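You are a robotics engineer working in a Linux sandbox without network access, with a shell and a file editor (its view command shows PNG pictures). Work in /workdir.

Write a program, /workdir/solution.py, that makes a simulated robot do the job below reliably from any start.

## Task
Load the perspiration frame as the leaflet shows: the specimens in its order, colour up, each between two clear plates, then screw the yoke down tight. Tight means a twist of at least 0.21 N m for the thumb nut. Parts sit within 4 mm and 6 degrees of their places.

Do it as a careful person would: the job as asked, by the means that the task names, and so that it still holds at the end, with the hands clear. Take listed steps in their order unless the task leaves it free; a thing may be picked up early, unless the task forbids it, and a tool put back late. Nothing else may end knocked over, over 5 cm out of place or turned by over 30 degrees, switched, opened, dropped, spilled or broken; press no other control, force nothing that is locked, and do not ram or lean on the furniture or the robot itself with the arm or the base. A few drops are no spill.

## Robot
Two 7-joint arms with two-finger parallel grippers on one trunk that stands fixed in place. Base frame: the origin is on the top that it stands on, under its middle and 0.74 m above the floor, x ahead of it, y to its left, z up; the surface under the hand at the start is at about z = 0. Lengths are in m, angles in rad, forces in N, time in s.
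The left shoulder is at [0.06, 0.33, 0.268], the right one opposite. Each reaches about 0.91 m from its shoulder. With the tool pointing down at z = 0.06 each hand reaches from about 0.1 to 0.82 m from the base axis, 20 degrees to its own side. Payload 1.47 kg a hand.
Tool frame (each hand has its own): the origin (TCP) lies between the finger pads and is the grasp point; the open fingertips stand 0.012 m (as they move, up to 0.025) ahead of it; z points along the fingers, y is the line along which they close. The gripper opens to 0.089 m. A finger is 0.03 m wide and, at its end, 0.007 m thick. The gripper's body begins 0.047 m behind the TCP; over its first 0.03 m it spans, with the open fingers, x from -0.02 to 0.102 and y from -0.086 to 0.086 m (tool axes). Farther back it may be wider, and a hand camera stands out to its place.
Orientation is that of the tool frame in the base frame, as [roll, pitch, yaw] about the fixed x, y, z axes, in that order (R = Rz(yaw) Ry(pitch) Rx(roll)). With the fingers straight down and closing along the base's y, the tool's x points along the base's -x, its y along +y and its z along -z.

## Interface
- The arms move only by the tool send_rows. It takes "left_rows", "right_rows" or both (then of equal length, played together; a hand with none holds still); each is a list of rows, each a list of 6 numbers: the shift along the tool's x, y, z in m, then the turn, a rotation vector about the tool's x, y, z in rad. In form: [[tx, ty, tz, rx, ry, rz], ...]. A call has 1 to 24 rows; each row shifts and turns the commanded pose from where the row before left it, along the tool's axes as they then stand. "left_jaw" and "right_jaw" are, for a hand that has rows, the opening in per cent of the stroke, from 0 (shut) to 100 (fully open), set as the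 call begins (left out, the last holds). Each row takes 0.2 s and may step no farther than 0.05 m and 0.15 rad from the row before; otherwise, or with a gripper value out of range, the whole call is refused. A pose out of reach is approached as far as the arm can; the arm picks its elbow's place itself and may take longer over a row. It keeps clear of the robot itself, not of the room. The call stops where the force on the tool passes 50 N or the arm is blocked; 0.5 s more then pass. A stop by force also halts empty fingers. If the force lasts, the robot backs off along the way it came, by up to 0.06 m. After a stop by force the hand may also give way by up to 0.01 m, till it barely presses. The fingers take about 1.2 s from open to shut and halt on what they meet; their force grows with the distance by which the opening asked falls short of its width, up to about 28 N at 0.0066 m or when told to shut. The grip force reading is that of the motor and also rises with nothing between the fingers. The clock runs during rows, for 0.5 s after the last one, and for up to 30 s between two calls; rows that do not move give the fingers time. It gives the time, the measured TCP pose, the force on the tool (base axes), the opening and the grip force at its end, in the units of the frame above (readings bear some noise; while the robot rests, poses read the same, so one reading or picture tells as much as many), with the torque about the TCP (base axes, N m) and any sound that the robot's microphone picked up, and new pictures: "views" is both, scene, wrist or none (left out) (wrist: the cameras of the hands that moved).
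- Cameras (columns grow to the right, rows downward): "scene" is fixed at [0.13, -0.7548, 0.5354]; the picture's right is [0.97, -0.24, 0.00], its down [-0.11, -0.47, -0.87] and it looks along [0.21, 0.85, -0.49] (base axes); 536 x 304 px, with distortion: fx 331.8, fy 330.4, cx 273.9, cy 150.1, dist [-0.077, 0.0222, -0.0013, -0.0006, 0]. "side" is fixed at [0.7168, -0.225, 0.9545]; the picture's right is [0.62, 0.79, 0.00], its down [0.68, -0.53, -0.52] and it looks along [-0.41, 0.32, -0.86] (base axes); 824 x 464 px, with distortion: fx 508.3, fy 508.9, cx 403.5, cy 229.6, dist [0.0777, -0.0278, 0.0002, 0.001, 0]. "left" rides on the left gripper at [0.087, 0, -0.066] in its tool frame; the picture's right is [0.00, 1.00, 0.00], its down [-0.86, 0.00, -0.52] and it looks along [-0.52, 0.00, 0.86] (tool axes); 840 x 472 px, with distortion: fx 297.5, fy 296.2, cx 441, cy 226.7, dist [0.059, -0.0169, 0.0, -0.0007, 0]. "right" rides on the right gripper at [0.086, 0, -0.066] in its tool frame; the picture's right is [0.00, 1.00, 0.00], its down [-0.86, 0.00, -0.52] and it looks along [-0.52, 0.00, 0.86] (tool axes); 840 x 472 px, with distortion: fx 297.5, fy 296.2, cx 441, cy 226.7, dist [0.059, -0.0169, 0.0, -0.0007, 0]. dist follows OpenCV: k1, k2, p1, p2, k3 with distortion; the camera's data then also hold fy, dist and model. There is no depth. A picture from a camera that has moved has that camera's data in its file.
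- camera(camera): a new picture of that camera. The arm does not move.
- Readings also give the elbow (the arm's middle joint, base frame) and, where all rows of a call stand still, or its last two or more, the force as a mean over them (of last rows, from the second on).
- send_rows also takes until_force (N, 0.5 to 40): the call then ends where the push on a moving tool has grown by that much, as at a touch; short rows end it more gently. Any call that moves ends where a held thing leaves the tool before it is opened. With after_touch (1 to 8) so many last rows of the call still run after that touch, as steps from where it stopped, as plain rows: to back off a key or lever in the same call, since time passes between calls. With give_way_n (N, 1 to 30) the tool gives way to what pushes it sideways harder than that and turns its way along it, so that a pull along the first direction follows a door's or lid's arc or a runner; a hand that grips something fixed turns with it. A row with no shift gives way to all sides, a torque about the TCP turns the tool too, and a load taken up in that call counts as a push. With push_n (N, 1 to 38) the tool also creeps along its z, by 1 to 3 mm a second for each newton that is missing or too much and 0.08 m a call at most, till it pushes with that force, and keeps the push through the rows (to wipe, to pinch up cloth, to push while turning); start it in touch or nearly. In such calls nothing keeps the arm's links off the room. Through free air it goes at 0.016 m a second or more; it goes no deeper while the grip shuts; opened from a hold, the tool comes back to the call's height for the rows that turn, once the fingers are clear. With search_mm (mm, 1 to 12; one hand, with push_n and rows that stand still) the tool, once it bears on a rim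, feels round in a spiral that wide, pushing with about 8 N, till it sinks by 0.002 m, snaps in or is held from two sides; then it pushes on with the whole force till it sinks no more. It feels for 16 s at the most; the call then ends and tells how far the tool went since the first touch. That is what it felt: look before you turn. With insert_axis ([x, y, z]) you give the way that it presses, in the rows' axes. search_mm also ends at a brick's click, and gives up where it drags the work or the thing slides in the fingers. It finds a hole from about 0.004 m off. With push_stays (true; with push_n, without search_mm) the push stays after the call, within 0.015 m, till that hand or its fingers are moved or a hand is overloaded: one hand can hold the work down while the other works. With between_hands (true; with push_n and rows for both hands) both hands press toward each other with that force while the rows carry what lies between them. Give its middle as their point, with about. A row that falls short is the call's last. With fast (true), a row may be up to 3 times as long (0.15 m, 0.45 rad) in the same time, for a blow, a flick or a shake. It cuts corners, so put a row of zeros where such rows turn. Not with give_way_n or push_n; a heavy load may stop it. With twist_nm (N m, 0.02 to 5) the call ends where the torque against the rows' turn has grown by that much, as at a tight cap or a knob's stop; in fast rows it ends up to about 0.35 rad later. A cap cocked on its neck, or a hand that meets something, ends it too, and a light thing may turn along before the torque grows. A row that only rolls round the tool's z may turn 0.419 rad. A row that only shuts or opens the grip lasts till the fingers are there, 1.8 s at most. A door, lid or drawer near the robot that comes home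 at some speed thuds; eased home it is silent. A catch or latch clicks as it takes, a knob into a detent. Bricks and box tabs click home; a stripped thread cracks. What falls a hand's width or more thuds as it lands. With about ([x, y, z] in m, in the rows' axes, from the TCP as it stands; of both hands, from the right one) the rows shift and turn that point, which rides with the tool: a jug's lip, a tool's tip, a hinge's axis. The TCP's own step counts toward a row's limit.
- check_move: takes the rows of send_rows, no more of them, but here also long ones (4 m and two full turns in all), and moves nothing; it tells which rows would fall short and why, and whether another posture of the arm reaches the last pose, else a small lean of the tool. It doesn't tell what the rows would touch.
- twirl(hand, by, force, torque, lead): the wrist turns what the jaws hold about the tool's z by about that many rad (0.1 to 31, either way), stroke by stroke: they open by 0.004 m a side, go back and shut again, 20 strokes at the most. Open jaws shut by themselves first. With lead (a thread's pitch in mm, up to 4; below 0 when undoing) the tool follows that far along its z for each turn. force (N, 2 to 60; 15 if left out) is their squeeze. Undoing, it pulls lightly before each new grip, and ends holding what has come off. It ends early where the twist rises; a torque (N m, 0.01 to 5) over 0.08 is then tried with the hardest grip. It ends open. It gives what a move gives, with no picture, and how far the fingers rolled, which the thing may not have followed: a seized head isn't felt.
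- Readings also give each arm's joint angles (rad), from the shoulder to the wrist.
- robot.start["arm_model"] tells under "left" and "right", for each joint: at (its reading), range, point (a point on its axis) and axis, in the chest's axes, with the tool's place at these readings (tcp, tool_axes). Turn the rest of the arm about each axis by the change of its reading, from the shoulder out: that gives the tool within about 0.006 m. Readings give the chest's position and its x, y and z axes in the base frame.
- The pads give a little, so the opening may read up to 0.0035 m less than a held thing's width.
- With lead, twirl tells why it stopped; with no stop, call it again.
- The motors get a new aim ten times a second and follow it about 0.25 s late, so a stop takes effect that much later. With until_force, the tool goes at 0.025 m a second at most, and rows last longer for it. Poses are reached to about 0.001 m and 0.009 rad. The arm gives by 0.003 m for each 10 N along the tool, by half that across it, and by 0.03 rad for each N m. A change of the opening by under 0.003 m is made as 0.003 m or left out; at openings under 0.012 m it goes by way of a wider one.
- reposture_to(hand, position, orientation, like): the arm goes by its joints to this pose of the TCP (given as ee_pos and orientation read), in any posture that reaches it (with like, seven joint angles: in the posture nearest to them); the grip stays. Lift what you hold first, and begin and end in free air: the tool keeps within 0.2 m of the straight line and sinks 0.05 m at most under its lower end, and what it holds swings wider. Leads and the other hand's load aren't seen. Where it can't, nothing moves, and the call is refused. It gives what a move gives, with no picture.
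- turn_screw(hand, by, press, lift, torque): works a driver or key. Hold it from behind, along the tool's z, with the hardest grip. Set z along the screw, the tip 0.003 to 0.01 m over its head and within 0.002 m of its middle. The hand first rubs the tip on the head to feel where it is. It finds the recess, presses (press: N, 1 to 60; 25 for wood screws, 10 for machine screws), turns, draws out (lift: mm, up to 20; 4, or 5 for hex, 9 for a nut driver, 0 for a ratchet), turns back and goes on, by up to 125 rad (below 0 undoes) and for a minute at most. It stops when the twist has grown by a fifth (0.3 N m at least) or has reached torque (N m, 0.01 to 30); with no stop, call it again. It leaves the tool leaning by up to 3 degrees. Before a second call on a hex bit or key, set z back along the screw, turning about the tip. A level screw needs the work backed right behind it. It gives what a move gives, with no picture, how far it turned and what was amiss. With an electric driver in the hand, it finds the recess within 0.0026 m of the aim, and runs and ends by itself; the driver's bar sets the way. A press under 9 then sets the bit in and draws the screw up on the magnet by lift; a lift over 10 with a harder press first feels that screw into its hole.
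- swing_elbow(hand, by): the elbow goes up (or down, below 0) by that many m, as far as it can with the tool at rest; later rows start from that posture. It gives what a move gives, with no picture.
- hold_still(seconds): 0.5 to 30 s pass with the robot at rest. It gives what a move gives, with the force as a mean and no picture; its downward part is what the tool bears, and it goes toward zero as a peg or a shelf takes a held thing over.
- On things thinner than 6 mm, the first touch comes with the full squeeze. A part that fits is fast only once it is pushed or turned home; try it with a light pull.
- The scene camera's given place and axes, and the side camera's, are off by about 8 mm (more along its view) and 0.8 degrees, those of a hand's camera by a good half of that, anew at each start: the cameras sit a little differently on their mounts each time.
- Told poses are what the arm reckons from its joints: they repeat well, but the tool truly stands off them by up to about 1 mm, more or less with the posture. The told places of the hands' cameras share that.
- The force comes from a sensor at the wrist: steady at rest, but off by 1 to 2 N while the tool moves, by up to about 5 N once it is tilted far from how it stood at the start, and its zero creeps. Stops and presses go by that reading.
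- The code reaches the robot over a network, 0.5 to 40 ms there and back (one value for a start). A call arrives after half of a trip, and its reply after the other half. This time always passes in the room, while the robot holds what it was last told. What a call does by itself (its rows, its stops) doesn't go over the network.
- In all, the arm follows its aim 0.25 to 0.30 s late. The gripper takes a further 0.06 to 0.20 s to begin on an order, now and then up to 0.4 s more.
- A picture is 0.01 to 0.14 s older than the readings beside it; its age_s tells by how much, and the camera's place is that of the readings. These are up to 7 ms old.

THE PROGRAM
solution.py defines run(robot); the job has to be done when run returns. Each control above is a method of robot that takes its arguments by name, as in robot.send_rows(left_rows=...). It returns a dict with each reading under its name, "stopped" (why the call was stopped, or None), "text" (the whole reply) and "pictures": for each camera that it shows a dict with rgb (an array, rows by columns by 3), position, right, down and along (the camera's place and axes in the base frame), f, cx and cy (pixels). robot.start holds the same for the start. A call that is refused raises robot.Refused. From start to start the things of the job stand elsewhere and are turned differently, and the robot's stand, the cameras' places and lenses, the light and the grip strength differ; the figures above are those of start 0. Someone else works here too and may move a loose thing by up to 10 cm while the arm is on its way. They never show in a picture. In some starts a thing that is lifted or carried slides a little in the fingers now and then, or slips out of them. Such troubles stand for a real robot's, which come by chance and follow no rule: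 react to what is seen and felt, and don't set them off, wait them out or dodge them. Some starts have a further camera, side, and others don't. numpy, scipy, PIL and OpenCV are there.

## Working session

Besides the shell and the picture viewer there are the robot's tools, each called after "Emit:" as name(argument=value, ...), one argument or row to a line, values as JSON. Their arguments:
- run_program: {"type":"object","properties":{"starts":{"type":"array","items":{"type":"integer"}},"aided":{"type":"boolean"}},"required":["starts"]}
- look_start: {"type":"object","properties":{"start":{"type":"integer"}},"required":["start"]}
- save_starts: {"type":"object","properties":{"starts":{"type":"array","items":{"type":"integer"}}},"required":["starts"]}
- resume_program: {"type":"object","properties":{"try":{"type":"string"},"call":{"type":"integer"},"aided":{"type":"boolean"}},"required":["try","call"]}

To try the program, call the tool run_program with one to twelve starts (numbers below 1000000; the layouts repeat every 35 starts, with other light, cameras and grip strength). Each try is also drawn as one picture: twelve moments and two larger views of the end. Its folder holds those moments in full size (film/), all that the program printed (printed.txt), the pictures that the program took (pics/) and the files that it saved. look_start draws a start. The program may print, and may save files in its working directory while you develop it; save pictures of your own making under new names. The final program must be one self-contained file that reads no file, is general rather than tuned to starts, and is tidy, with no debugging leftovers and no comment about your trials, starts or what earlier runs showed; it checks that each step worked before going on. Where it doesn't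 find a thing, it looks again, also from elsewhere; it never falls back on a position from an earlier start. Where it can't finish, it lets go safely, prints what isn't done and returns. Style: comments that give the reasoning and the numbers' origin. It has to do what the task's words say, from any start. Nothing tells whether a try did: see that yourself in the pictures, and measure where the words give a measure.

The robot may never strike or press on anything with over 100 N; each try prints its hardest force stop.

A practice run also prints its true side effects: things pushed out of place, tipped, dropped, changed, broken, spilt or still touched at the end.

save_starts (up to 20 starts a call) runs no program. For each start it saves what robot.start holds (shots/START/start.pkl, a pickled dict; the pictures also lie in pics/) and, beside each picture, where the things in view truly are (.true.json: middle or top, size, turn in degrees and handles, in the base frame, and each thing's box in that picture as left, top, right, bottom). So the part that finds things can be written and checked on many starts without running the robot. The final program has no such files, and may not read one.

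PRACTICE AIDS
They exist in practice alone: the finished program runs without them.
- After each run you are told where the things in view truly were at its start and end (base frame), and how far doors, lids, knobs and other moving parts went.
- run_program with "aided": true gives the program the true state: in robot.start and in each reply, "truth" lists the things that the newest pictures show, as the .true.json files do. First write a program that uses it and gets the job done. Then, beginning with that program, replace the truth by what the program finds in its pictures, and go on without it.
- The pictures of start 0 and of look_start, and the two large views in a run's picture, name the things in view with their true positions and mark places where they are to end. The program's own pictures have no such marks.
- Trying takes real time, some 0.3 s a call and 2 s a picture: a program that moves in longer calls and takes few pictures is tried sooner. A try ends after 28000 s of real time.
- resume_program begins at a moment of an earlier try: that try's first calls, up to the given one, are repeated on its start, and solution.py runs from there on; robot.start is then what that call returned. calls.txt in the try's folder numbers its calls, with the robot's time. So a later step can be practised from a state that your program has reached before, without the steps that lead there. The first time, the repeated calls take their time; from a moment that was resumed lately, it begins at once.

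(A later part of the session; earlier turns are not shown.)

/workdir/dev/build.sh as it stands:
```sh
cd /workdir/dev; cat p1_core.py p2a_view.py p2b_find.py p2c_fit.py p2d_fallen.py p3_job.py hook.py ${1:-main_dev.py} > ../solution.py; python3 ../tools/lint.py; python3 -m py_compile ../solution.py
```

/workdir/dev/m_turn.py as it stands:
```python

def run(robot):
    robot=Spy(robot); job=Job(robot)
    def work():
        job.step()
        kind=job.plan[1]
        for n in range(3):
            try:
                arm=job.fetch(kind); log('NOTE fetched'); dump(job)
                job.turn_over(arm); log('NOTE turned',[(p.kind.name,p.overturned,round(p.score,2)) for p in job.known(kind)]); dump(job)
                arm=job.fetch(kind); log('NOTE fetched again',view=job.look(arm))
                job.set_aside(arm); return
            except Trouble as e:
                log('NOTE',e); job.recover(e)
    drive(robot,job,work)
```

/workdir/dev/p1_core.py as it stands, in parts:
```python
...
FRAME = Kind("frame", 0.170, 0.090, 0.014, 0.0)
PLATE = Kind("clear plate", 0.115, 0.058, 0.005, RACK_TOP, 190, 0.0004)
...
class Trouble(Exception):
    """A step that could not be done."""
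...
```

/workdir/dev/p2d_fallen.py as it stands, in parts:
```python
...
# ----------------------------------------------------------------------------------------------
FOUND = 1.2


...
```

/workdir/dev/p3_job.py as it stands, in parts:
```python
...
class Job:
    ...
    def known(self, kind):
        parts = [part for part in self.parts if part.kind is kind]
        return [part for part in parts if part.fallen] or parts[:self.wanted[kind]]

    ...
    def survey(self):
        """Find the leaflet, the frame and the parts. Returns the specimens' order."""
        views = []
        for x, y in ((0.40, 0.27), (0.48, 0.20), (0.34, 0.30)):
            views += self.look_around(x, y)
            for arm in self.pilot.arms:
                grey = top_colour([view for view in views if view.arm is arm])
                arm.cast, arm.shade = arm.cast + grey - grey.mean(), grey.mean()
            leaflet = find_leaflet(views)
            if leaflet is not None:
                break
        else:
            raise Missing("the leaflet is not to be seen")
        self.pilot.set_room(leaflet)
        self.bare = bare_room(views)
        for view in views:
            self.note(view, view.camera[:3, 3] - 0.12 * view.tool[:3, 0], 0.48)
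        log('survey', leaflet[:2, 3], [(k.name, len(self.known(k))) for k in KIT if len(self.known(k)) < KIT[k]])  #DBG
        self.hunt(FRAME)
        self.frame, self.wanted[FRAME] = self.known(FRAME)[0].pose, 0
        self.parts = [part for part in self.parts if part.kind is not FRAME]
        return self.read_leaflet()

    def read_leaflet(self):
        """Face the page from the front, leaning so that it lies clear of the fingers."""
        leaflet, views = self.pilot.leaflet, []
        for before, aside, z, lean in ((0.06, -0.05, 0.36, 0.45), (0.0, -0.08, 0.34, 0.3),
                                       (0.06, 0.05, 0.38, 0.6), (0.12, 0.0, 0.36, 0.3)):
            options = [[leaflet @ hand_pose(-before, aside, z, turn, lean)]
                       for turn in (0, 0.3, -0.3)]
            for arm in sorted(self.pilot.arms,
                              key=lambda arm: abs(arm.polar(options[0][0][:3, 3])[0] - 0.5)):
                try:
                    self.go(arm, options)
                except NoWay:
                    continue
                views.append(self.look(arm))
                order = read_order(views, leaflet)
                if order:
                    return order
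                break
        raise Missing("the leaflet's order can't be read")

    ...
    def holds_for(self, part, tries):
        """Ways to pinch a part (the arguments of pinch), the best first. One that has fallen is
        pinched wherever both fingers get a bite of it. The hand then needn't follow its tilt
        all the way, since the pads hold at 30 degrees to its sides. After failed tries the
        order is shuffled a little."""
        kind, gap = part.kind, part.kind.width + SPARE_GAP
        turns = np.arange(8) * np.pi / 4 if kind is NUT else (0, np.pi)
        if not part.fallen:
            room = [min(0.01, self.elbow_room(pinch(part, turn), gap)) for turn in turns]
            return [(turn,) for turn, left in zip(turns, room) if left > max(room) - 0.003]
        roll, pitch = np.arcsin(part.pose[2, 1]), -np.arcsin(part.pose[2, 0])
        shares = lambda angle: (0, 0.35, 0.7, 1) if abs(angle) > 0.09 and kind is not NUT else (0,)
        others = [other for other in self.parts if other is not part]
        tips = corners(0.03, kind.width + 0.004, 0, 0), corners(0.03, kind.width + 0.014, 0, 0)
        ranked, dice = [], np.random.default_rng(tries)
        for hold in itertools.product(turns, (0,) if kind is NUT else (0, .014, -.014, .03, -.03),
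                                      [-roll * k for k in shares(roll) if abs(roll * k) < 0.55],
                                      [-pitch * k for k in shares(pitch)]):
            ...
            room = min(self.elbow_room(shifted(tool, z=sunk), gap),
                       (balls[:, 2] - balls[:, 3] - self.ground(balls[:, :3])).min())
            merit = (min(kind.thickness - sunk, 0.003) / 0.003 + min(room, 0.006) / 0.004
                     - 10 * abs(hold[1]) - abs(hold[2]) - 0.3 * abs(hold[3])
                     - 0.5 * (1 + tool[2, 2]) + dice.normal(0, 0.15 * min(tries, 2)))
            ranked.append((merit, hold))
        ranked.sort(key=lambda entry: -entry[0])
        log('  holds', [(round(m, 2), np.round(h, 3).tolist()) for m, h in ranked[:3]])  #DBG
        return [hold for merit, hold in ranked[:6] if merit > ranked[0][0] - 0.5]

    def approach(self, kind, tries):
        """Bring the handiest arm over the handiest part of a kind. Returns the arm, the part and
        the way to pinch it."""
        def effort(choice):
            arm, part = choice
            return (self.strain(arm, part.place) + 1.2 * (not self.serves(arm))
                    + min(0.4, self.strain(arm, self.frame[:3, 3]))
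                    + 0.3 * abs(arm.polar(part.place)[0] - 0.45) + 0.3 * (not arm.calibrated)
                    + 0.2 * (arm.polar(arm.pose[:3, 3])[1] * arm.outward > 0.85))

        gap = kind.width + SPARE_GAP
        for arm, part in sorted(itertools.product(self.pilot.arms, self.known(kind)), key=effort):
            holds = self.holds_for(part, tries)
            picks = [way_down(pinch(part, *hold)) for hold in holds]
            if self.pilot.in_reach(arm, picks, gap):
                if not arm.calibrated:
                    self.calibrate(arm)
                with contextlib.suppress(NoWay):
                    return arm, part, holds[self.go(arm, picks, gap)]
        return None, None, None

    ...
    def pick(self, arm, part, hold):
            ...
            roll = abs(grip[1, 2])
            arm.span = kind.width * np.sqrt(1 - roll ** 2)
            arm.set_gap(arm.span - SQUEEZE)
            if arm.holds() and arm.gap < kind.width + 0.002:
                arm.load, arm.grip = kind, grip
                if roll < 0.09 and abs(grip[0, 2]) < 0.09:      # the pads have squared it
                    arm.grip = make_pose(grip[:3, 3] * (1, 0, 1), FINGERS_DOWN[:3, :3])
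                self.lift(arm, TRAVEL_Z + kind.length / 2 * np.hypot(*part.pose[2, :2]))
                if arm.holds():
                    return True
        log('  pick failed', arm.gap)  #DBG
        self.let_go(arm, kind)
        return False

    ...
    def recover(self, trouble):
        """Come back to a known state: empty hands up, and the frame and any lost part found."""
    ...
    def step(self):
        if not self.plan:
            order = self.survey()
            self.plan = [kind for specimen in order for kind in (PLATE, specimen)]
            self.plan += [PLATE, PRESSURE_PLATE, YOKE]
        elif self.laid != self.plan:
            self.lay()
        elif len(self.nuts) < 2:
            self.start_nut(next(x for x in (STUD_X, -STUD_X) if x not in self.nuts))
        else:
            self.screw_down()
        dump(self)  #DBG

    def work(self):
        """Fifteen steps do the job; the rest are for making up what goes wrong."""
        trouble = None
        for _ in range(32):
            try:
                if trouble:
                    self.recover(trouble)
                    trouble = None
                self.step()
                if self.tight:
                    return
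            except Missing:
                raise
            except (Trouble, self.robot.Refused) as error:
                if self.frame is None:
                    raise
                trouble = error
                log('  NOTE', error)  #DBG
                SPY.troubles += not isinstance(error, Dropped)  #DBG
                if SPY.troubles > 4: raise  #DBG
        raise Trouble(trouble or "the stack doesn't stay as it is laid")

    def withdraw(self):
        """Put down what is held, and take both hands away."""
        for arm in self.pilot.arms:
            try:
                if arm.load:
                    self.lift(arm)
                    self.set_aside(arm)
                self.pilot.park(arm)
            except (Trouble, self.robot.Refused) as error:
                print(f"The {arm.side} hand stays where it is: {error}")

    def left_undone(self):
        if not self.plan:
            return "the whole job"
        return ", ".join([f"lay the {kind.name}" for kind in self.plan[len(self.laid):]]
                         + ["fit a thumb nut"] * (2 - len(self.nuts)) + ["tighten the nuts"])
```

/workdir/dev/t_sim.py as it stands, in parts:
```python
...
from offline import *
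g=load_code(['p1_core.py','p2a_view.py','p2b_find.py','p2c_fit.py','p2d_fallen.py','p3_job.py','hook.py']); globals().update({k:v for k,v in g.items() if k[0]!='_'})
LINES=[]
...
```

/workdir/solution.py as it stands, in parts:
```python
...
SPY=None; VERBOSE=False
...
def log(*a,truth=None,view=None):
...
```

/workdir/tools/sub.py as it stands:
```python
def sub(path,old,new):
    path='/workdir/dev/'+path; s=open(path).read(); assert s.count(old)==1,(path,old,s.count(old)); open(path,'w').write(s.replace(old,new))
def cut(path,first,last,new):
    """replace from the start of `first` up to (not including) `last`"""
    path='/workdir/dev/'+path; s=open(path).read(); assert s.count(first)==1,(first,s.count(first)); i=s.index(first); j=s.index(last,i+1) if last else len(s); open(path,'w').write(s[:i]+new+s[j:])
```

Emit:
run_program(
  starts=[1,15,24,6],
  aided=true,
)

```text
start 1: the program ran to its end; ended at 272 s after 139 calls; force stops 0; side effects: none; picture: runs/033_start1/film.png
truly, at the start (base frame, m): frame base middle [0.188, -0.008, 0.045], turned 87.0 degrees; acrylic plate middle [0.213, 0.177, 0.015], turned -3.0 degrees; webbing specimen middle [0.296, -0.299, 0.013], turned -22.0 degrees; acrylic plate middle [0.217, 0.267, 0.015], turned -3.0 degrees; webbing specimen middle [0.35, -0.163, 0.013], turned -22.0 degrees; acrylic plate middle [0.221, 0.357, 0.015], turned -3.0 degrees; webbing specimen middle [0.269, -0.366, 0.013], turned -22.0 degrees; acrylic plate middle [0.464, 0.308, 0.015], turned -7.0 degrees; webbing specimen middle [0.323, -0.231, 0.013], turned -22.0 degrees; acrylic plate middle [0.475, 0.397, 0.015], turned -7.0 degrees; pressure plate middle [0.453, 0.219, 0.023], turned -7.0 degrees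; yoke bar middle [0.327, 0.045, 0.004], turned 37.0 degrees; thumb nut middle [0.472, -0.193, 0.008], turned 40.0 degrees; thumb nut middle [0.446, -0.045, 0.008], turned -6.0 degrees; plate rest middle [0.464, 0.308, 0.006], turned -97.0 degrees; leaflet middle [0.643, -0.036, 0.133], turned -89.0 degrees
truly, at the end (base frame, m): frame base middle [0.188, -0.008, 0.045], turned 87.0 degrees; acrylic plate middle [0.213, 0.177, 0.015], turned -3.0 degrees; webbing specimen middle [0.222, 0.534, 0.001], turned 148.0 degrees; acrylic plate middle [0.217, 0.267, 0.015], turned -3.0 degrees; webbing specimen middle [0.35, -0.163, 0.013], turned -22.0 degrees; acrylic plate middle [0.221, 0.357, 0.015], turned -3.0 degrees; webbing specimen middle [0.269, -0.366, 0.013], turned -22.0 degrees; acrylic plate middle [0.464, 0.308, 0.015], turned -7.0 degrees; webbing specimen middle [0.323, -0.231, 0.013], turned -22.0 degrees; acrylic plate middle [0.475, 0.397, 0.015], turned -7.0 degrees; pressure plate middle [0.453, 0.219, 0.023], turned -7.0 degrees; yoke bar middle [0.327, 0.045, 0.004], turned 37.0 degrees; thumb nut middle [0.472, -0.193, 0.008], turned 40.0 degrees; thumb nut middle [0.446, -0.045, 0.008], turned -6.0 degrees
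DONE
real 187

start 15: the program ran to its end; ended at 529 s after 324 calls; force stops 0; side effects: none; picture: runs/033_start15/film.png
truly, at the start (base frame, m): frame base middle [0.181, 0.148, 0.045], turned 159.0 degrees; acrylic plate middle [0.188, 0.343, 0.015], turned -4.0 degrees; webbing specimen middle [0.184, -0.153, 0.013], turned -21.0 degrees; acrylic plate middle [0.194, 0.433, 0.015], turned -4.0 degrees; webbing specimen middle [0.236, -0.016, 0.013], turned -21.0 degrees; acrylic plate middle [0.201, 0.522, 0.015], turned -4.0 degrees; webbing specimen middle [0.159, -0.221, 0.013], turned -21.0 degrees; acrylic plate middle [0.453, 0.453, 0.015], turned 12.0 degrees; webbing specimen middle [0.21, -0.085, 0.013], turned -21.0 degrees; acrylic plate middle [0.433, 0.541, 0.015], turned 12.0 degrees; pressure plate middle [0.472, 0.365, 0.023], turned 12.0 degrees; yoke bar middle [0.45, 0.064, 0.004], turned -74.0 degrees; thumb nut middle [0.365, -0.221, 0.008], turned 147.0 degrees; thumb nut middle [0.458, 0.239, 0.008], turned -40.0 degrees; leaflet middle [0.646, 0.058, 0.133], turned -92.0 degrees; plate rest middle [0.453, 0.453, 0.006], turned -78.0 degrees
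truly, at the end (base frame, m): frame base middle [0.181, 0.148, 0.045], turned 159.0 degrees; acrylic plate middle [0.188, 0.343, 0.015], turned -4.0 degrees; webbing specimen middle [0.517, -0.316, 0.001], turned 126.0 degrees; acrylic plate middle [0.194, 0.433, 0.015], turned -4.0 degrees; webbing specimen middle [0.233, -0.02, 0.013], turned -20.0 degrees; acrylic plate middle [0.201, 0.522, 0.015], turned -4.0 degrees; webbing specimen middle [0.157, -0.225, 0.013], turned -20.0 degrees; acrylic plate middle [0.453, 0.453, 0.015], turned 12.0 degrees; webbing specimen middle [0.208, -0.088, 0.013], turned -20.0 degrees; acrylic plate middle [0.433, 0.541, 0.015], turned 12.0 degrees; pressure plate middle [0.472, 0.365, 0.023], turned 12.0 degrees; yoke bar middle [0.45, 0.064, 0.004], turned -74.0 degrees; thumb nut middle [0.365, -0.221, 0.008], turned 147.0 degrees; thumb nut middle [0.458, 0.239, 0.008], turned -40.0 degrees; plate rest middle [0.453, 0.453, 0.006], turned -78.0 degrees
the red specimen has slipped out of the fingers; looking again
stopped in row 5 (right hand): the held thing left the tool; the commanded pose is now the measured one; looking again
stopped in row 5 (right hand): the held thing left the tool; the commanded pose is now the measured one; looking again
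DONE
real 335

start 24: the program ran to its end; ended at 364 s after 225 calls; force stops 0; side effects: none; picture: runs/033_start24/film.png
truly, at the start (base frame, m): frame base middle [0.207, -0.19, 0.045], turned 176.0 degrees; acrylic plate middle [0.154, -0.024, 0.015], turned -9.0 degrees; webbing specimen middle [0.258, -0.482, 0.013], turned -21.0 degrees; acrylic plate middle [0.168, 0.064, 0.015], turned -9.0 degrees; webbing specimen middle [0.309, -0.345, 0.013], turned -21.0 degrees; acrylic plate middle [0.182, 0.153, 0.015], turned -9.0 degrees; webbing specimen middle [0.232, -0.55, 0.013], turned -21.0 degrees; acrylic plate middle [0.459, 0.083, 0.015], turned 3.0 degrees; webbing specimen middle [0.283, -0.414, 0.013], turned -21.0 degrees; acrylic plate middle [0.454, 0.173, 0.015], turned 3.0 degrees; pressure plate middle [0.455, -0.023, 0.023], turned 61.0 degrees; yoke bar middle [0.408, -0.237, 0.004], turned -94.0 degrees; thumb nut middle [0.443, -0.375, 0.008], turned -89.0 degrees; thumb nut middle [0.411, -0.531, 0.008], turned -4.0 degrees; plate rest middle [0.168, 0.064, 0.006], turned -99.0 degrees; plate rest middle [0.459, 0.083, 0.006], turned -87.0 degrees
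truly, at the end (base frame, m): frame base middle [0.207, -0.19, 0.045], turned 176.0 degrees; acrylic plate middle [0.154, -0.024, 0.015], turned -9.0 degrees; webbing specimen middle [0.61, 0.264, 0.001], turned 90.0 degrees; acrylic plate middle [0.168, 0.064, 0.015], turned -9.0 degrees; webbing specimen middle [0.309, -0.345, 0.013], turned -21.0 degrees; acrylic plate middle [0.182, 0.153, 0.015], turned -9.0 degrees; webbing specimen middle [0.232, -0.55, 0.013], turned -21.0 degrees; acrylic plate middle [0.459, 0.083, 0.015], turned 3.0 degrees; webbing specimen middle [0.283, -0.414, 0.013], turned -21.0 degrees; acrylic plate middle [0.454, 0.173, 0.015], turned 3.0 degrees; pressure plate middle [0.455, -0.023, 0.023], turned 61.0 degrees; yoke bar middle [0.408, -0.237, 0.004], turned -94.0 degrees; thumb nut middle [0.443, -0.375, 0.008], turned -89.0 degrees; thumb nut middle [0.411, -0.531, 0.008], turned -4.0 degrees; plate rest middle [0.27, -0.448, 0.006], turned -111.0 degrees
DONE
real 236

start 6: the program ran to its end; ended at 259 s after 134 calls; force stops 0; side effects: none; picture: runs/033_start6/film.png
truly, at the start (base frame, m): frame base middle [0.277, 0.166, 0.045], turned -169.0 degrees; acrylic plate middle [0.242, 0.382, 0.015], turned 19.0 degrees; webbing specimen middle [0.202, -0.15, 0.013], turned -9.0 degrees; acrylic plate middle [0.213, 0.467, 0.015], turned 19.0 degrees; webbing specimen middle [0.225, -0.006, 0.013], turned -9.0 degrees; acrylic plate middle [0.184, 0.552, 0.015], turned 19.0 degrees; webbing specimen middle [0.191, -0.222, 0.013], turned -9.0 degrees; acrylic plate middle [0.411, 0.501, 0.015], turned 18.0 degrees; webbing specimen middle [0.214, -0.078, 0.013], turned -9.0 degrees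; acrylic plate middle [0.382, 0.586, 0.015], turned 18.0 degrees; pressure plate middle [0.439, 0.415, 0.023], turned 18.0 degrees; yoke bar middle [0.351, -0.188, 0.004], turned 91.0 degrees; thumb nut middle [0.423, 0.138, 0.008], turned -49.0 degrees; thumb nut middle [0.324, 0.044, 0.008], turned -58.0 degrees; plate rest middle [0.411, 0.501, 0.006], turned -72.0 degrees; leaflet middle [0.585, 0.121, 0.133], turned -90.0 degrees
truly, at the end (base frame, m): frame base middle [0.277, 0.166, 0.045], turned -169.0 degrees; acrylic plate middle [0.242, 0.382, 0.015], turned 19.0 degrees; webbing specimen middle [0.266, 0.718, 0.001], turned 180.0 degrees; acrylic plate middle [0.213, 0.467, 0.015], turned 19.0 degrees; webbing specimen middle [0.225, -0.006, 0.013], turned -9.0 degrees; acrylic plate middle [0.184, 0.552, 0.015], turned 19.0 degrees; webbing specimen middle [0.191, -0.222, 0.013], turned -9.0 degrees; acrylic plate middle [0.411, 0.501, 0.015], turned 18.0 degrees; webbing specimen middle [0.214, -0.078, 0.013], turned -9.0 degrees; acrylic plate middle [0.382, 0.586, 0.015], turned 18.0 degrees; pressure plate middle [0.439, 0.415, 0.023], turned 18.0 degrees; thumb nut middle [0.423, 0.138, 0.008], turned -49.0 degrees; plate rest middle [0.411, 0.501, 0.006], turned -72.0 degrees; plate rest middle [0.213, 0.467, 0.006], turned -71.0 degrees
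DONE
real 178
```

```bash
cd /workdir; for s in 1 15 24 6; do echo == $s; grep -E "NOTE|RECOVER|DROP|failed|stopped|sound" runs/033_start$s/log.txt | sed 's/np.float64//g' | cut -c1-190; done
```

```text
== 1
[54] NOTE fetched
[60]   NOTE set aside [233.7 523.8   1.6] 0.0244
[65]   NOTE turn over [ 263.9  506.1   26.4  -33.1 -123.5  -16.5] [-0.2 -0.2  0. ] [-0.48  0.34  0.23  2.45 -0.7   1.24  2.93]
[66]   NOTE gap 40.0 [-1.   0.8  0. ]
[68]   NOTE stand 40.0 [-0.09 -0.62 -1.54  2.83  0.3   0.83  0.89]
[80]   RECOVER specimen's back 2.95 [542.1   3.6   0.9] [0. 1.] | true [-0.6  0.2] foot -0.9 yaw 0.3 tilt 180
[80] NOTE turned [('red specimen', True, (2.95))]
[97]   NOTE set aside [233.6 523.7   1.1] 0.0243
[102]   NOTE turn over [ 263.9  506.1   26.4  -33.1 -123.5  -16.5] [-0.7 -0.4 -0.9] [-0.44  0.34  0.19  2.45 -0.69  1.23  2.92]
[103]   NOTE gap 40.0 [-1.   0.5 -0.4]
[105]   NOTE stand 40.0 [-0.09 -0.65 -1.54  2.83  0.25  0.82  0.94]
[117]   RECOVER red specimen 2.95 [542.5   1.1   0.9] [0. 0.] | true [ 0.3 -0.1] foot -0.9 yaw 0.4 tilt 0
[130] NOTE fetched again
[135]   NOTE set aside [222.4 533.7   1.6] 0.0245
== 15
  [107] send_rows stopped: stopped in row 5 (right hand): the held thing left the tool
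[107] NOTE the red specimen has slipped out of the fingers
[107]   DROPPED red specimen [ 243.5 -176.2  145.7 -171.2   55.3    0.4]
[122]   RECOVER red specimen 2.89 [-155.5  277.9   10.7] [12.  3.] | true [-0.1 -0.3] foot -10.7 yaw -0.4 tilt 12
[130]   pick failed 0.0336
[144]   RECOVER red specimen 2.9 [-156.7  280.6   10. ] [11.  1.] | true [ 0.1 -0.2] foot -10.0 yaw -0.5 tilt 12
[159]   NOTE set aside [ 319.1 -331.     3.6] 0.0292
[174]   RECOVER red specimen 2.94 [-303.2  396.    -0.7] [-0.  0.] | true [-0.1  0. ] foot 0.7 yaw 0.0 tilt 0
[193] NOTE fetched
[202]   NOTE set aside [ 477.1 -330.3    1. ] 0.0242
[207]   NOTE turn over [ 442.3 -330.    26.4  161.1   -0.    80.3] [-0.4  0.8 -0.6] [ 0.01  0.72  0.    2.92  0.01 -1.41  0.  ]
[208]   NOTE gap 40.0 [-2.3 -0.1  3.1]
[210]   NOTE stand 40.0 [-0.    0.85  0.    1.34  0.    1.91  0.  ]
[222]   RECOVER specimen's back 2.94 [-462.   333.1   -0.2] [-0.  0.] | true [0.1 0. ] foot 0.2 yaw 0.2 tilt 180
[222] NOTE turned [('red specimen', True, (2.94))]
[239]   NOTE set aside [ 500.9 -329.9    2.1] 0.0243
[244]   NOTE turn over [ 464.8 -330.    26.4  161.1   -0.    80.3] [-0.5  0.6 -0.8] [ 0.08  0.7  -0.08  2.86 -0.02 -1.34  0.06]
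[245]   NOTE gap 40.0 [-2.4 -0.3  3.1]
  [246] send_rows stopped: stopped in row 5 (right hand): the held thing left the tool
[247] NOTE stopped in row 5 (right hand): the held thing left the tool; the commanded pose is now the measured one
[272]   NOTE set aside [ 499.9 -330.3    0.9] 0.0242
[277]   NOTE turn over [ 464.8 -330.    26.4  161.1   -0.    80.3] [-0.4  1.  -0.4] [ 0.01  0.7  -0.01  2.86 -0.   -1.34  0.01]
[278]   NOTE gap 40.0 [-2.2 -0.5  3.2]
[280]   NOTE stand 40.0 [ 0.02  0.94 -0.03  1.18  0.02  1.98 -0.02]
[292]   RECOVER red specimen 2.94 [-486.4  322.9   -0.3] [ 0. -0.] | true [ 0.2 -0.6] foot 0.8 yaw 0.0 tilt 0
[304] NOTE fetched
[309]   NOTE set aside [ 522.6 -329.6    1.4] 0.0246
[314]   NOTE turn over [ 504.8 -299.7   26.4  122.6  -70.8   61.1] [-0.9 -0.2 -0.7] [ 0.58  0.41 -0.17  2.34 -1.34  0.88  2.64]
[315]   NOTE gap 40.0 [-3.9 -1.1  3.2]
  [316] send_rows stopped: stopped in row 5 (right hand): the held thing left the tool
[317] NOTE stopped in row 5 (right hand): the held thing left the tool; the commanded pose is now the measured one
== 24
[64]   NOTE set aside [ 334.  -262.8    5. ] 0.0282
[142] NOTE fetched
[147]   NOTE set aside [454.5 329.9   2. ] 0.0242
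[152]   NOTE turn over [ 485.3  312.5   26.4  -33.1 -123.5  -16.5] [-1.2  0.4 -1.1] [ 0.27  0.89 -0.1   1.45 -0.21  1.7   2.86]
[153]   NOTE gap 39.9 [-0.3 -0.3  0.4]
[155]   NOTE stand 39.9 [ 0.6  -0.09 -0.83  2.78  2.09  0.64  0.4 ]
[167]   RECOVER specimen's back 2.78 [-202.9 -539.2    0.6] [0. 0.] | true [ 0.4 -0.2] foot -0.6 yaw -0.3 tilt 180
[167] NOTE turned [('red specimen', True, (2.78))]
[184]   NOTE set aside [608.8 264.4   1.1] 0.0241
[189]   NOTE turn over [608.5 298.9  26.4  95.5 -95.5  47.6] [-0.8 -0.3 -0.8] [-0.55  0.81  0.36  1.71  0.73  1.07 -2.33]
[190]   NOTE gap 39.9 [-0.1 -0.2 -0.1]
[192]   NOTE stand 39.9 [ 0.5   0.78 -0.07  1.52 -0.8   1.43 -0.77]
[203]   RECOVER red specimen 2.95 [-374.4 -462.3    0.7] [0. 0.] | true [-0.5 -0.3] foot -0.7 yaw 0.2 tilt 0
[216] NOTE fetched again
[221]   NOTE set aside [608.3 263.3   0.9] 0.0242
== 6
[53] NOTE fetched
[59]   NOTE set aside [243.4 730.    1.8] 0.0238
[64]   NOTE turn over [ 278.6  729.9   26.4   -0.  -127.    -0. ] [-1.6  0.5 -0.7] [-0.9   0.79  0.16  1.64 -0.68  1.54  2.72]
[65]   NOTE gap 39.9 [-0.1  0.6  1.5]
[67]   NOTE stand 39.9 [-1.65  0.25  0.13  2.39  1.26  1.    0.61]
[79]   RECOVER specimen's back 2.94 [ 60.5 563.5  -0.5] [-0. -0.] | true [-0.1 -0.5] foot 0.5 yaw 0.0 tilt 180
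[79] NOTE turned [('red specimen', True, (2.94))]
[95]   NOTE set aside [244.4 730.2   2.3] 0.0239
[99]   NOTE turn over [208.5 729.9  26.4 161.1  -0.   80.3] [-0.9  0.7  1.4] [-1.76  0.42  0.18  2.35  1.23  0.93 -2.65]
[100]   NOTE gap 39.9 [-1.6  0.3  5.8]
[102]   NOTE stand 39.9 [-1.05  0.65  0.3   1.75 -0.76  1.63 -0.42]
[113]   RECOVER red specimen 2.94 [ 89.1 557.7  -1.3] [-0. -0.] | true [0.2 0.3] foot 1.3 yaw 0.1 tilt 0
[125] NOTE fetched again
[130]   NOTE set aside [267.2 718.5   1.2] 0.0238
```

```bash
cd /workdir; cp -r dev /tmp/dev_bak_6; PYTHONPATH=tools python3 - <<'E'
from sub import *
# tiers of holds
sub('p3_job.py','''        """Ways to pinch a part (the arguments of pinch), the best first. One that has fallen is
        pinched wherever both fingers get a bite of it. The hand then needn't follow its tilt
        all the way, since the pads hold at 30 degrees to its sides. After failed tries the
        order is shuffled a little."""''','''        """Groups of ways to pinch a part (the arguments of pinch), the best first. One that has
        fallen is pinched wherever both fingers get a bite of it. The hand then needn't follow its
        tilt all the way, since the pads hold at 30 degrees to its sides. After failed tries the
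        order is shuffled a little."""''')
sub('p3_job.py','''            return [(turn,) for turn, left in zip(turns, room) if left > max(room) - 0.003]''','''            return [[(turn,) for turn, left in zip(turns, room) if left > max(room) - 0.003]]''')
sub('p3_job.py','''        return [hold for merit, hold in ranked[:6] if merit > ranked[0][0] - 0.5]
''','''        groups = []
        while ranked and len(groups) < 6:
            groups.append([hold for merit, hold in ranked[:6] if merit > ranked[0][0] - 0.5])
            del ranked[:len(groups[-1])]
        return groups
''')
sub('p3_job.py','''        for arm, part in sorted(itertools.product(self.pilot.arms, self.known(kind)), key=effort):
            holds = self.holds_for(part, tries)
            picks''','''        choices = sorted(itertools.product(self.pilot.arms, self.known(kind)), key=effort)
        groups = {part: self.holds_for(part, tries) for part in self.known(kind)}
        for rank, (arm, part) in itertools.product(range(6), choices):
            holds = groups[part][rank] if rank < len(groups[part]) else []
            picks''')
sub('p3_job.py','''        if arm.holds():
            self.pilot.run(arm, carry)
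''','''        if arm.holds():
            with contextlib.suppress(Trouble):      # should it slip, it is looked for all the same
                self.pilot.run(arm, carry)
''')
cut('p3_job.py','''    def work(self):''','''    def withdraw(self):''','''    def work(self):
        """Fifteen steps do the job; the rest are for making up what goes wrong. It gives up
        after eight failures in a row."""
        trouble, failures = None, 0
        for _ in range(60):
            try:
                if trouble:
                    self.recover(trouble)
                self.step()
                trouble, failures = None, 0
                if self.tight:
                    return
            except (Trouble, self.robot.Refused) as error:
                trouble, failures = error, failures + 1
                log('  NOTE', error)  #DBG
                SPY.troubles += not isinstance(error, Dropped)  #DBG
                if SPY.troubles > 5: raise  #DBG
                if failures == 8 or not self.plan or isinstance(error, Missing):
                    raise
        raise Trouble("the stack doesn't stay as it is laid")

''')
sub('p2d_fallen.py','FOUND = 1.2\n','FOUND = 1.2     # of 3: a point each for the fitted outline, the edges and the colour\n')
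E
cat > dev/main_final.py <<'E'


def run(robot):
    job = Job(robot)
    try:
        job.work()
    except (Trouble, robot.Refused) as error:
        print(f"Stopped: {error}. Not done: {job.left_undone()}.")
    job.withdraw()
E
cat > dev/final.sh <<'E'
cd /workdir/dev; cat p1_core.py p2a_view.py p2b_find.py p2c_fit.py p2d_fallen.py p3_job.py main_final.py | grep -v '#DBG$' > ../solution.py; python3 ../tools/lint.py; python3 -m py_compile ../solution.py; wc -l ../solution.py
E
sh dev/final.sh; grep -n -E "log\(|dump\(|SPY|six\(" solution.py; sh dev/build.sh; cat dev/t_sim.py
```

```text
2219 ../solution.py
662:        self.log = np.log(cv2.GaussianBlur(picture["rgb"].astype(np.float32), (0, 0), 0.7) + 12)
1060:            webbing = has_hue(np.log(colours[:, 2:-2]), kind.hue, 0.2, 20).astype(np.float32)
"""Kinematics-only run of the whole job on the true layouts."""
import sys,time; sys.path.insert(0,'/workdir/dev')
from offline import *
g=load_code(['p1_core.py','p2a_view.py','p2b_find.py','p2c_fit.py','p2d_fallen.py','p3_job.py','hook.py']); globals().update({k:v for k,v in g.items() if k[0]!='_'})
LINES=[]
g['say']=lambda *a: LINES.append(' '.join(map(str,a))); g['dump']=lambda j:None
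class Sim:
    Refused=type('Refused',(Exception,),{})
    def __init__(s,n):
        s.start=pickle.load(open(f'/workdir/shots/{n}/start.pkl','rb')); s.rd=dict(s.start); s.arms={c:Arm(s,s.rd,c) for c in('left','right')}; s.n=0; s.troubles=0; s.truth=None; s.held={}; s.worst={}; s.swings=0
    def put(s,c,q):
        t=s.arms[c].forward(q)[2]; s.rd[c+'_joint angles']=list(q); s.rd[c+'_ee_pos']=t[:3,3]; s.rd[c+'_orientation']=Rotation.from_matrix(t[:3,:3]).as_euler('xyz')
    def reply(s): s.n+=1; return dict({k:v for k,v in s.rd.items() if k.startswith(('left_','right_'))},stopped=None,text='',**{'fingers rolled':3.,'strokes':1})
    def send_rows(s,**k):
        c='left' if 'left_rows' in k else 'right'; a=s.arms[c]; q=a.joints; p=a.forward(q)[2]
        if c+'_jaw' in k: s.rd[c+'_finger_gap']=max(k[c+'_jaw']/100*STROKE,s.held.get(c,0))
        for r in k[c+'_rows']:
            p=p@nudge(np.array(r)); q1=a.solve(p,q)
            if q1 is not None: q1=a.solve(p,q1)
            if q1 is None or a.slack(q1)<0: break
            q=q1
        s.put(c,q); return s.reply()
    def check_move(s,**k): return dict(text='ok')
    def reposture_to(s,hand,like,**k): s.put(hand,np.array(like)); return s.reply()
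def simulate(n,verbose=False):
    LINES.clear(); r=Sim(n); g['SPY']=r; job=Job(r); P=job.pilot; t0=time.time()
    leaf=flat_pose(*{4:(.65,.17),20:(.54,-.25),21:(.56,.21),24:(.55,-.2),7:(.56,.05),32:(.55,-.2)}.get(n,(.56,.1)),0,np.pi/2*(n==4))
    tt=T[n]; tt=list(tt.values()) if isinstance(tt,dict) else tt; sp=list(SPECIMENS)
    for x in tt:
        c,yaw=x['centre'],np.radians(x['yaw'])
        k={'frame base':FRAME,'acrylic plate':PLATE,'pressure plate':PRESSURE_PLATE,'yoke bar':YOKE,'thumb nut':NUT}.get(x['name']) or (sp.pop() if x['name']=='webbing specimen' else None)
        if k is FRAME: job.frame=flat_pose(*c[:2],0,yaw)
        elif k: job.parts.append(Part(k,flat_pose(*c[:2],k.rest,yaw)))
        elif x['name']=='leaflet':
            y=min((yaw+np.pi/2,yaw-np.pi/2),key=lambda y:-direction(y)@(np.array(c[:2])-(.3,0))); leaf=flat_pose(*(np.array(c[:2])-.095*direction(y)),0,y)
    job.wanted[FRAME]=0; job.bare=lambda p:0.2 if apply(inverse(leaf),p)[0]<-.08 and p[0]>.12 and abs(p[1])<.6 else 0
    job.look=lambda arm:None; job.look_around(.4,.27); P.set_room(leaf)
    job.plan=[k for s in SPECIMENS for k in(PLATE,s)]+[PLATE,PRESSURE_PLATE,YOKE]
    stats=[]
    def mark(tag,arm):
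        q=arm.joints; l,h=arm.balls(q,arm.gap); o=np.vstack(P.other(arm).balls(P.other(arm).joints,STROKE))
        stats.append((tag,arm.side[0],arm.polar(arm.pose[:3,3])[0],q,arm.slack(q),abs(np.sin(q[1])*np.sin(q[2])),P.own_clearance(arm,l,h,o),P.room_clearance(l,h)))
    def calibrate(arm):
        bearing=arm.polar(job.frame[:3,3])[1]; sweep=np.copysign(1,wrap(heading(arm.pose)-bearing)); ok=0
        for turn,z,lean,back in((1.3,.27,-.3,0),(2.5,.21,-.38,0),(3.8,.23,-.1,.07),(5.,.25,-.2,.03)):
            yaws=bearing+sweep*turn+np.array([0,.4,-.4,.8,-.8]); eyes=[np.r_[job.frame[:2,3]-back*direction(y),z] for y in yaws]
            try: job.go(arm,[[arm.with_eye_at(*w,lean)] for w in zip(eyes,yaws)],STROKE); ok+=1
            except NoWay: pass
        if ok<4: LINES.append(f'NOTE calib {arm.side} {ok}')
        arm.calibrated=True
    job.calibrate=calibrate; job.size_up=lambda *a:True; job.measure_load=lambda v:None; job.check_frame=lambda *a:True; job.inspect=lambda a:None
    pick0,let0=job.pick,job.let_go
    def pick(arm,part,hold):
        r.held[arm.side]=part.kind.width; ok=pick0(arm,part,hold); return ok
    job.pick=pick
    gap0=Arm.set_gap
    def set_gap(a,gap):
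        if gap>r.held.get(a.side,0)>0: r.held[a.side]=0
        mark('grip',a); return gap0(a,gap)
    for a in P.arms: a.set_gap=set_gap.__get__(a)
    job.ease_down=lambda arm,seat,rims: (P.run(arm,[job.frame@seat@inverse(arm.grip)]),True)[1]
    def draw_near(part):
        a=min(P.arms,key=lambda a:job.strain(a,part.place)); LINES.append(f'NOTE far {part.kind.name} {a.polar(part.place)[0]:.2f}')
        if a.polar(part.place)[0]<.68: raise Missing('unreachable '+str(part.place))
        part.pose=shifted(part.pose,*(a.around(.68,a.polar(part.place)[1])-part.place[:2]))
    job.draw_near=draw_near
    def find_fallen(kind,place,hints=()):
        list(job.views_of(job.handiest(place),place)); p=Part(kind,hints[0] if hints else flat_pose(*place[:2],0,0),fallen=True); job.parts.insert(0,p); return p
    job.find_fallen=find_fallen; g['hide_leaflet']=lambda *a:None; job.find_frame=lambda:None
    def start_nut(x):
        arm=job.fetch(NUT); seat=job.over_frame(arm,x); P.run(arm,[shifted(job.frame@seat@inverse(arm.grip),z=-LEAD_IN)]); job.let_go(arm,NUT); job.nuts[x]=0; job.wanted[NUT]-=1
    job.start_nut=start_nut; g['measure']=lambda v,k,p,*a:(p,1.)
    def screw_down():
        for z in(0,38):
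            for x in job.nuts:
                job.nuts[x]=z; arm,_=job.grip_nut(x); mark('nut',arm)
                if arm.follow(arm.joints,[arm.pose@nudge((0,0,0,0,0,t)) for t in(1.,2.)]) is None and arm.follow(arm.joints,[arm.pose@nudge((0,0,0,0,0,-t)) for t in(1.,2.)]) is None: LINES.append('NOTE no roll')
                P.run(arm,[shifted(arm.pose,z=.025)])
        job.tight=True
    job.screw_down=screw_down
    import builtins; g['print']=lambda *a:None
    try: job.work(); res='DONE'; job.withdraw()
    except Trouble as e: res='FAIL %s'%e
    w=lambda i,f:f(stats,key=lambda s:s[i])[i] if stats else 0
    print(n,res,'repost',sum('reposture' in l for l in LINES),'flipped',sum(abs(s[3][4])>1.8 for s in stats),'arms',''.join(s[1] for s in stats[1:26:2]),'slack %.2f swung %.2f own %.3f room %.3f'%(w(4,min),w(5,max),w(6,min),w(7,min)),'%.0fs'%(time.time()-t0),[l.split('NOTE')[1][:50] for l in LINES if 'NOTE' in l][:6],flush=True)
    if verbose:
        print('\n'.join(l[:150] for l in LINES if ' low ' not in l and 'laid' not in l))
        for s in stats: print(s[0],s[1],'r %.2f'%s[2],s[3],'%.2f %.2f %.3f %.3f'%s[4:])
    return job
if __name__=='__main__':
    for n in sys.argv[1:]:
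        if n!='-v': simulate(int(n),'-v' in sys.argv)
```

```bash
cd /workdir; PYTHONPATH=tools python3 - <<'E'
from sub import *
sub('p3_job.py','''        """Find the leaflet, the frame and the parts. Returns the specimens' order."""''','''        """Find the leaflet, the frame and the parts."""''')
sub('p3_job.py','''part.kind is not FRAME]
        return self.read_leaflet()
''','''part.kind is not FRAME]
''')
sub('p3_job.py','''        """Face the page from the front, leaning so that it lies clear of the fingers."""''','''        """Face the page from the front, leaning so that it lies clear of the fingers. Returns the
        specimens' order."""''')
sub('p3_job.py','''        if not self.plan:
            order = self.survey()
            self.plan = [kind for specimen in order for kind in (PLATE, specimen)]
''','''        if self.frame is None:
            self.survey()
        elif not self.plan:
            self.plan = [kind for specimen in self.read_leaflet() for kind in (PLATE, specimen)]
''')
sub('p3_job.py','failures == 8 or not self.plan or','failures == 8 or self.frame is None or')
sub('p3_job.py','Fifteen steps do','Sixteen steps do')
E
sed -i 's/        job.step()$/        job.step(); job.step()/' dev/m_turn.py
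sh dev/build.sh; export OMP_NUM_THREADS=1; (timeout 560 python3 dev/t_sim.py 15 21 24 26 28 29 32 3 19 > /tmp/a.txt 2>&1 & timeout 560 python3 dev/t_sim.py 4 10 22 0 2 5 7 8 9 11 12 13 14 > /tmp/b.txt 2>&1; wait); cat /tmp/a.txt /tmp/b.txt | cut -c1-260
```

```text
15 DONE repost 9 flipped 10 arms lrrrlrlrrlrrr slack 0.17 swung 0.65 own -0.017 room 0.060 56s [' set aside [338.1 279.4  -1.5] 0.01922430875553626', ' set aside [ 364.1 -104.2   -1. ] 0.02187932696772', ' set aside [319.7 314.4  -1.5] 0.01923377520123009', ' 
21 DONE repost 4 flipped 2 arms lrrlrrlrrlrrl slack 0.16 swung 0.66 own 0.026 room 0.030 53s [' set aside [219.8  69.9  -1.5] 0.01927365114664292', ' set aside [248.   61.6  -1.5] 0.01925908773382928', ' set aside [154.4  87.5  -1.5] 0.01928440137644027', ' se
24 DONE repost 5 flipped 4 arms lrllrllrllrll slack 0.05 swung 0.81 own 0.006 room 0.048 51s [' set aside [293.6 -69.3  -1.1] 0.02188284888380604', ' set aside [308.6 -52.6  -1. ] 0.02189006613810357', ' set aside [247.9 -61.6  -1. ] 0.021930369778074', ' set 
26 FAIL there is no place to put the clear plate down repost 9 flipped 5 arms lrrlrrrlrrlrr slack 0.07 swung 0.76 own -0.014 room 0.028 57s [' set aside [426.6 263.1  -1.5] 0.01922189344681502', ' set aside [426.6 263.1  -1.5] 0.01922204347837575', ' set aside
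28 DONE repost 3 flipped 0 arms rrlrrlrrlrrlr slack 0.14 swung 0.33 own 0.010 room 0.051 41s [' set aside [372.8  20.5  -1.5] 0.01921802613121026', ' set aside [372.8  20.5  -1.5] 0.01921792367954300', ' set aside [340.8  52.2  -1.6] 0.01921977441759576', ' se
29 DONE repost 11 flipped 8 arms lrrlrrrlrrlrr slack 0.21 swung 0.75 own -0.004 room 0.059 83s [' set aside [324.5 230.2  -1.5] 0.01923237561971341', ' set aside [345.6 222.3  -1.5] 0.01923684580528500', ' set aside [ 303.2 -238.6   -1.2] 0.02189156314288', ' 
32 DONE repost 7 flipped 8 arms lrllrllrllrll slack 0.18 swung 0.90 own 0.004 room 0.020 72s [' set aside [323.  -99.4  -1.2] 0.02188212028043434', ' set aside [ 420.6 -169.    -1. ] 0.02188457407537', ' set aside [323.  -99.5  -1.6] 0.02188384403782650', ' se
3 DONE repost 16 flipped 8 arms rrrrrrrrrrrrr slack 0.08 swung 0.89 own 0.008 room 0.071 83s [' no swing [-1.19  1.07  2.38  2.59 -0.65  1.49  1.', ' no swing [-0.72  1.04  2.4   2.6  -0.63  1.47  0.', ' no swing [-0.72  1.04  2.4   2.6  -0.63  1.47  0.', ' no
19 DONE repost 6 flipped 8 arms lllllllllllll slack 0.13 swung 0.64 own 0.019 room 0.071 44s [' set aside [209.1 542.9  -1.7] 0.01923132569122798', ' set aside [200.1 553.8  -1.5] 0.01923306688949105', ' set aside [200.1 553.8  -1.5] 0.01923486448951328', ' se
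4 DONE repost 2 flipped 0 arms rrrrrrrrlllll slack 0.28 swung 0.66 own 0.066 room 0.015 59s [' far red specimen 0.72', ' far yellow specimen 0.87', ' far blue specimen 0.79', ' far thumb nut 0.72']
10 DONE repost 0 flipped 0 arms lrrrllrrrrllr slack 0.18 swung 0.54 own 0.024 room 0.043 77s [' far yellow specimen 0.82', ' far blue specimen 0.75']
22 DONE repost 0 flipped 0 arms lrrrlllrrrrrl slack 0.15 swung 0.58 own 0.018 room 0.027 50s [' far clear plate 0.73', ' far clear plate 0.77']
0 DONE repost 3 flipped 2 arms llllrrrllllll slack 0.28 swung 0.51 own 0.024 room 0.030 23s [' set aside [265.6 489.5  -1.7] 0.01923611974204836']
2 DONE repost 48 flipped 8 arms llllrrlllllll slack 0.14 swung 0.90 own -0.009 room 0.035 147s [' set aside [233.4 523.4  -1.7] 0.01923120231095565', ' set aside [240.6 535.5  -0.5] 0.019233718986019', ' set aside [240.6 535.5  -1.5] 0.01923475681971881', ' no
5 DONE repost 5 flipped 2 arms llllrrrllllll slack 0.21 swung 0.75 own -0.002 room 0.046 37s [' no swing [-1.71  0.81  2.68  2.63 -0.34  1.28  1.', ' set aside [297.4 436.   -1.9] 0.01922780924661887']
7 DONE repost 3 flipped 8 arms llllrrrrlllll slack 0.17 swung 0.68 own 0.014 room 0.047 37s [' set aside [274.9 476.8  -1.7] 0.01922991155529962', ' set aside [276.7 476.1  -1.5] 0.01923232338481645', ' set aside [276.7 476.1  -1.5] 0.01923418630149304', ' set
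8 DONE repost 2 flipped 2 arms lllllllllllll slack 0.17 swung 0.64 own 0.046 room 0.032 27s [' set aside [303.4 421.7  -1.6] 0.01923574171524816']
9 DONE repost 2 flipped 0 arms lllllllllllll slack 0.19 swung 0.58 own 0.043 room 0.033 31s []
11 DONE repost 12 flipped 14 arms lllrrrrllllll slack 0.12 swung 0.72 own -0.008 room 0.068 63s [' set aside [ 319.2 -345.7   -1.1] 0.02189623574350', ' set aside [233.6 523.6  -1.6] 0.01923448013760614', ' set aside [229.3 537.   -0.5] 0.01922938112725619', '
```

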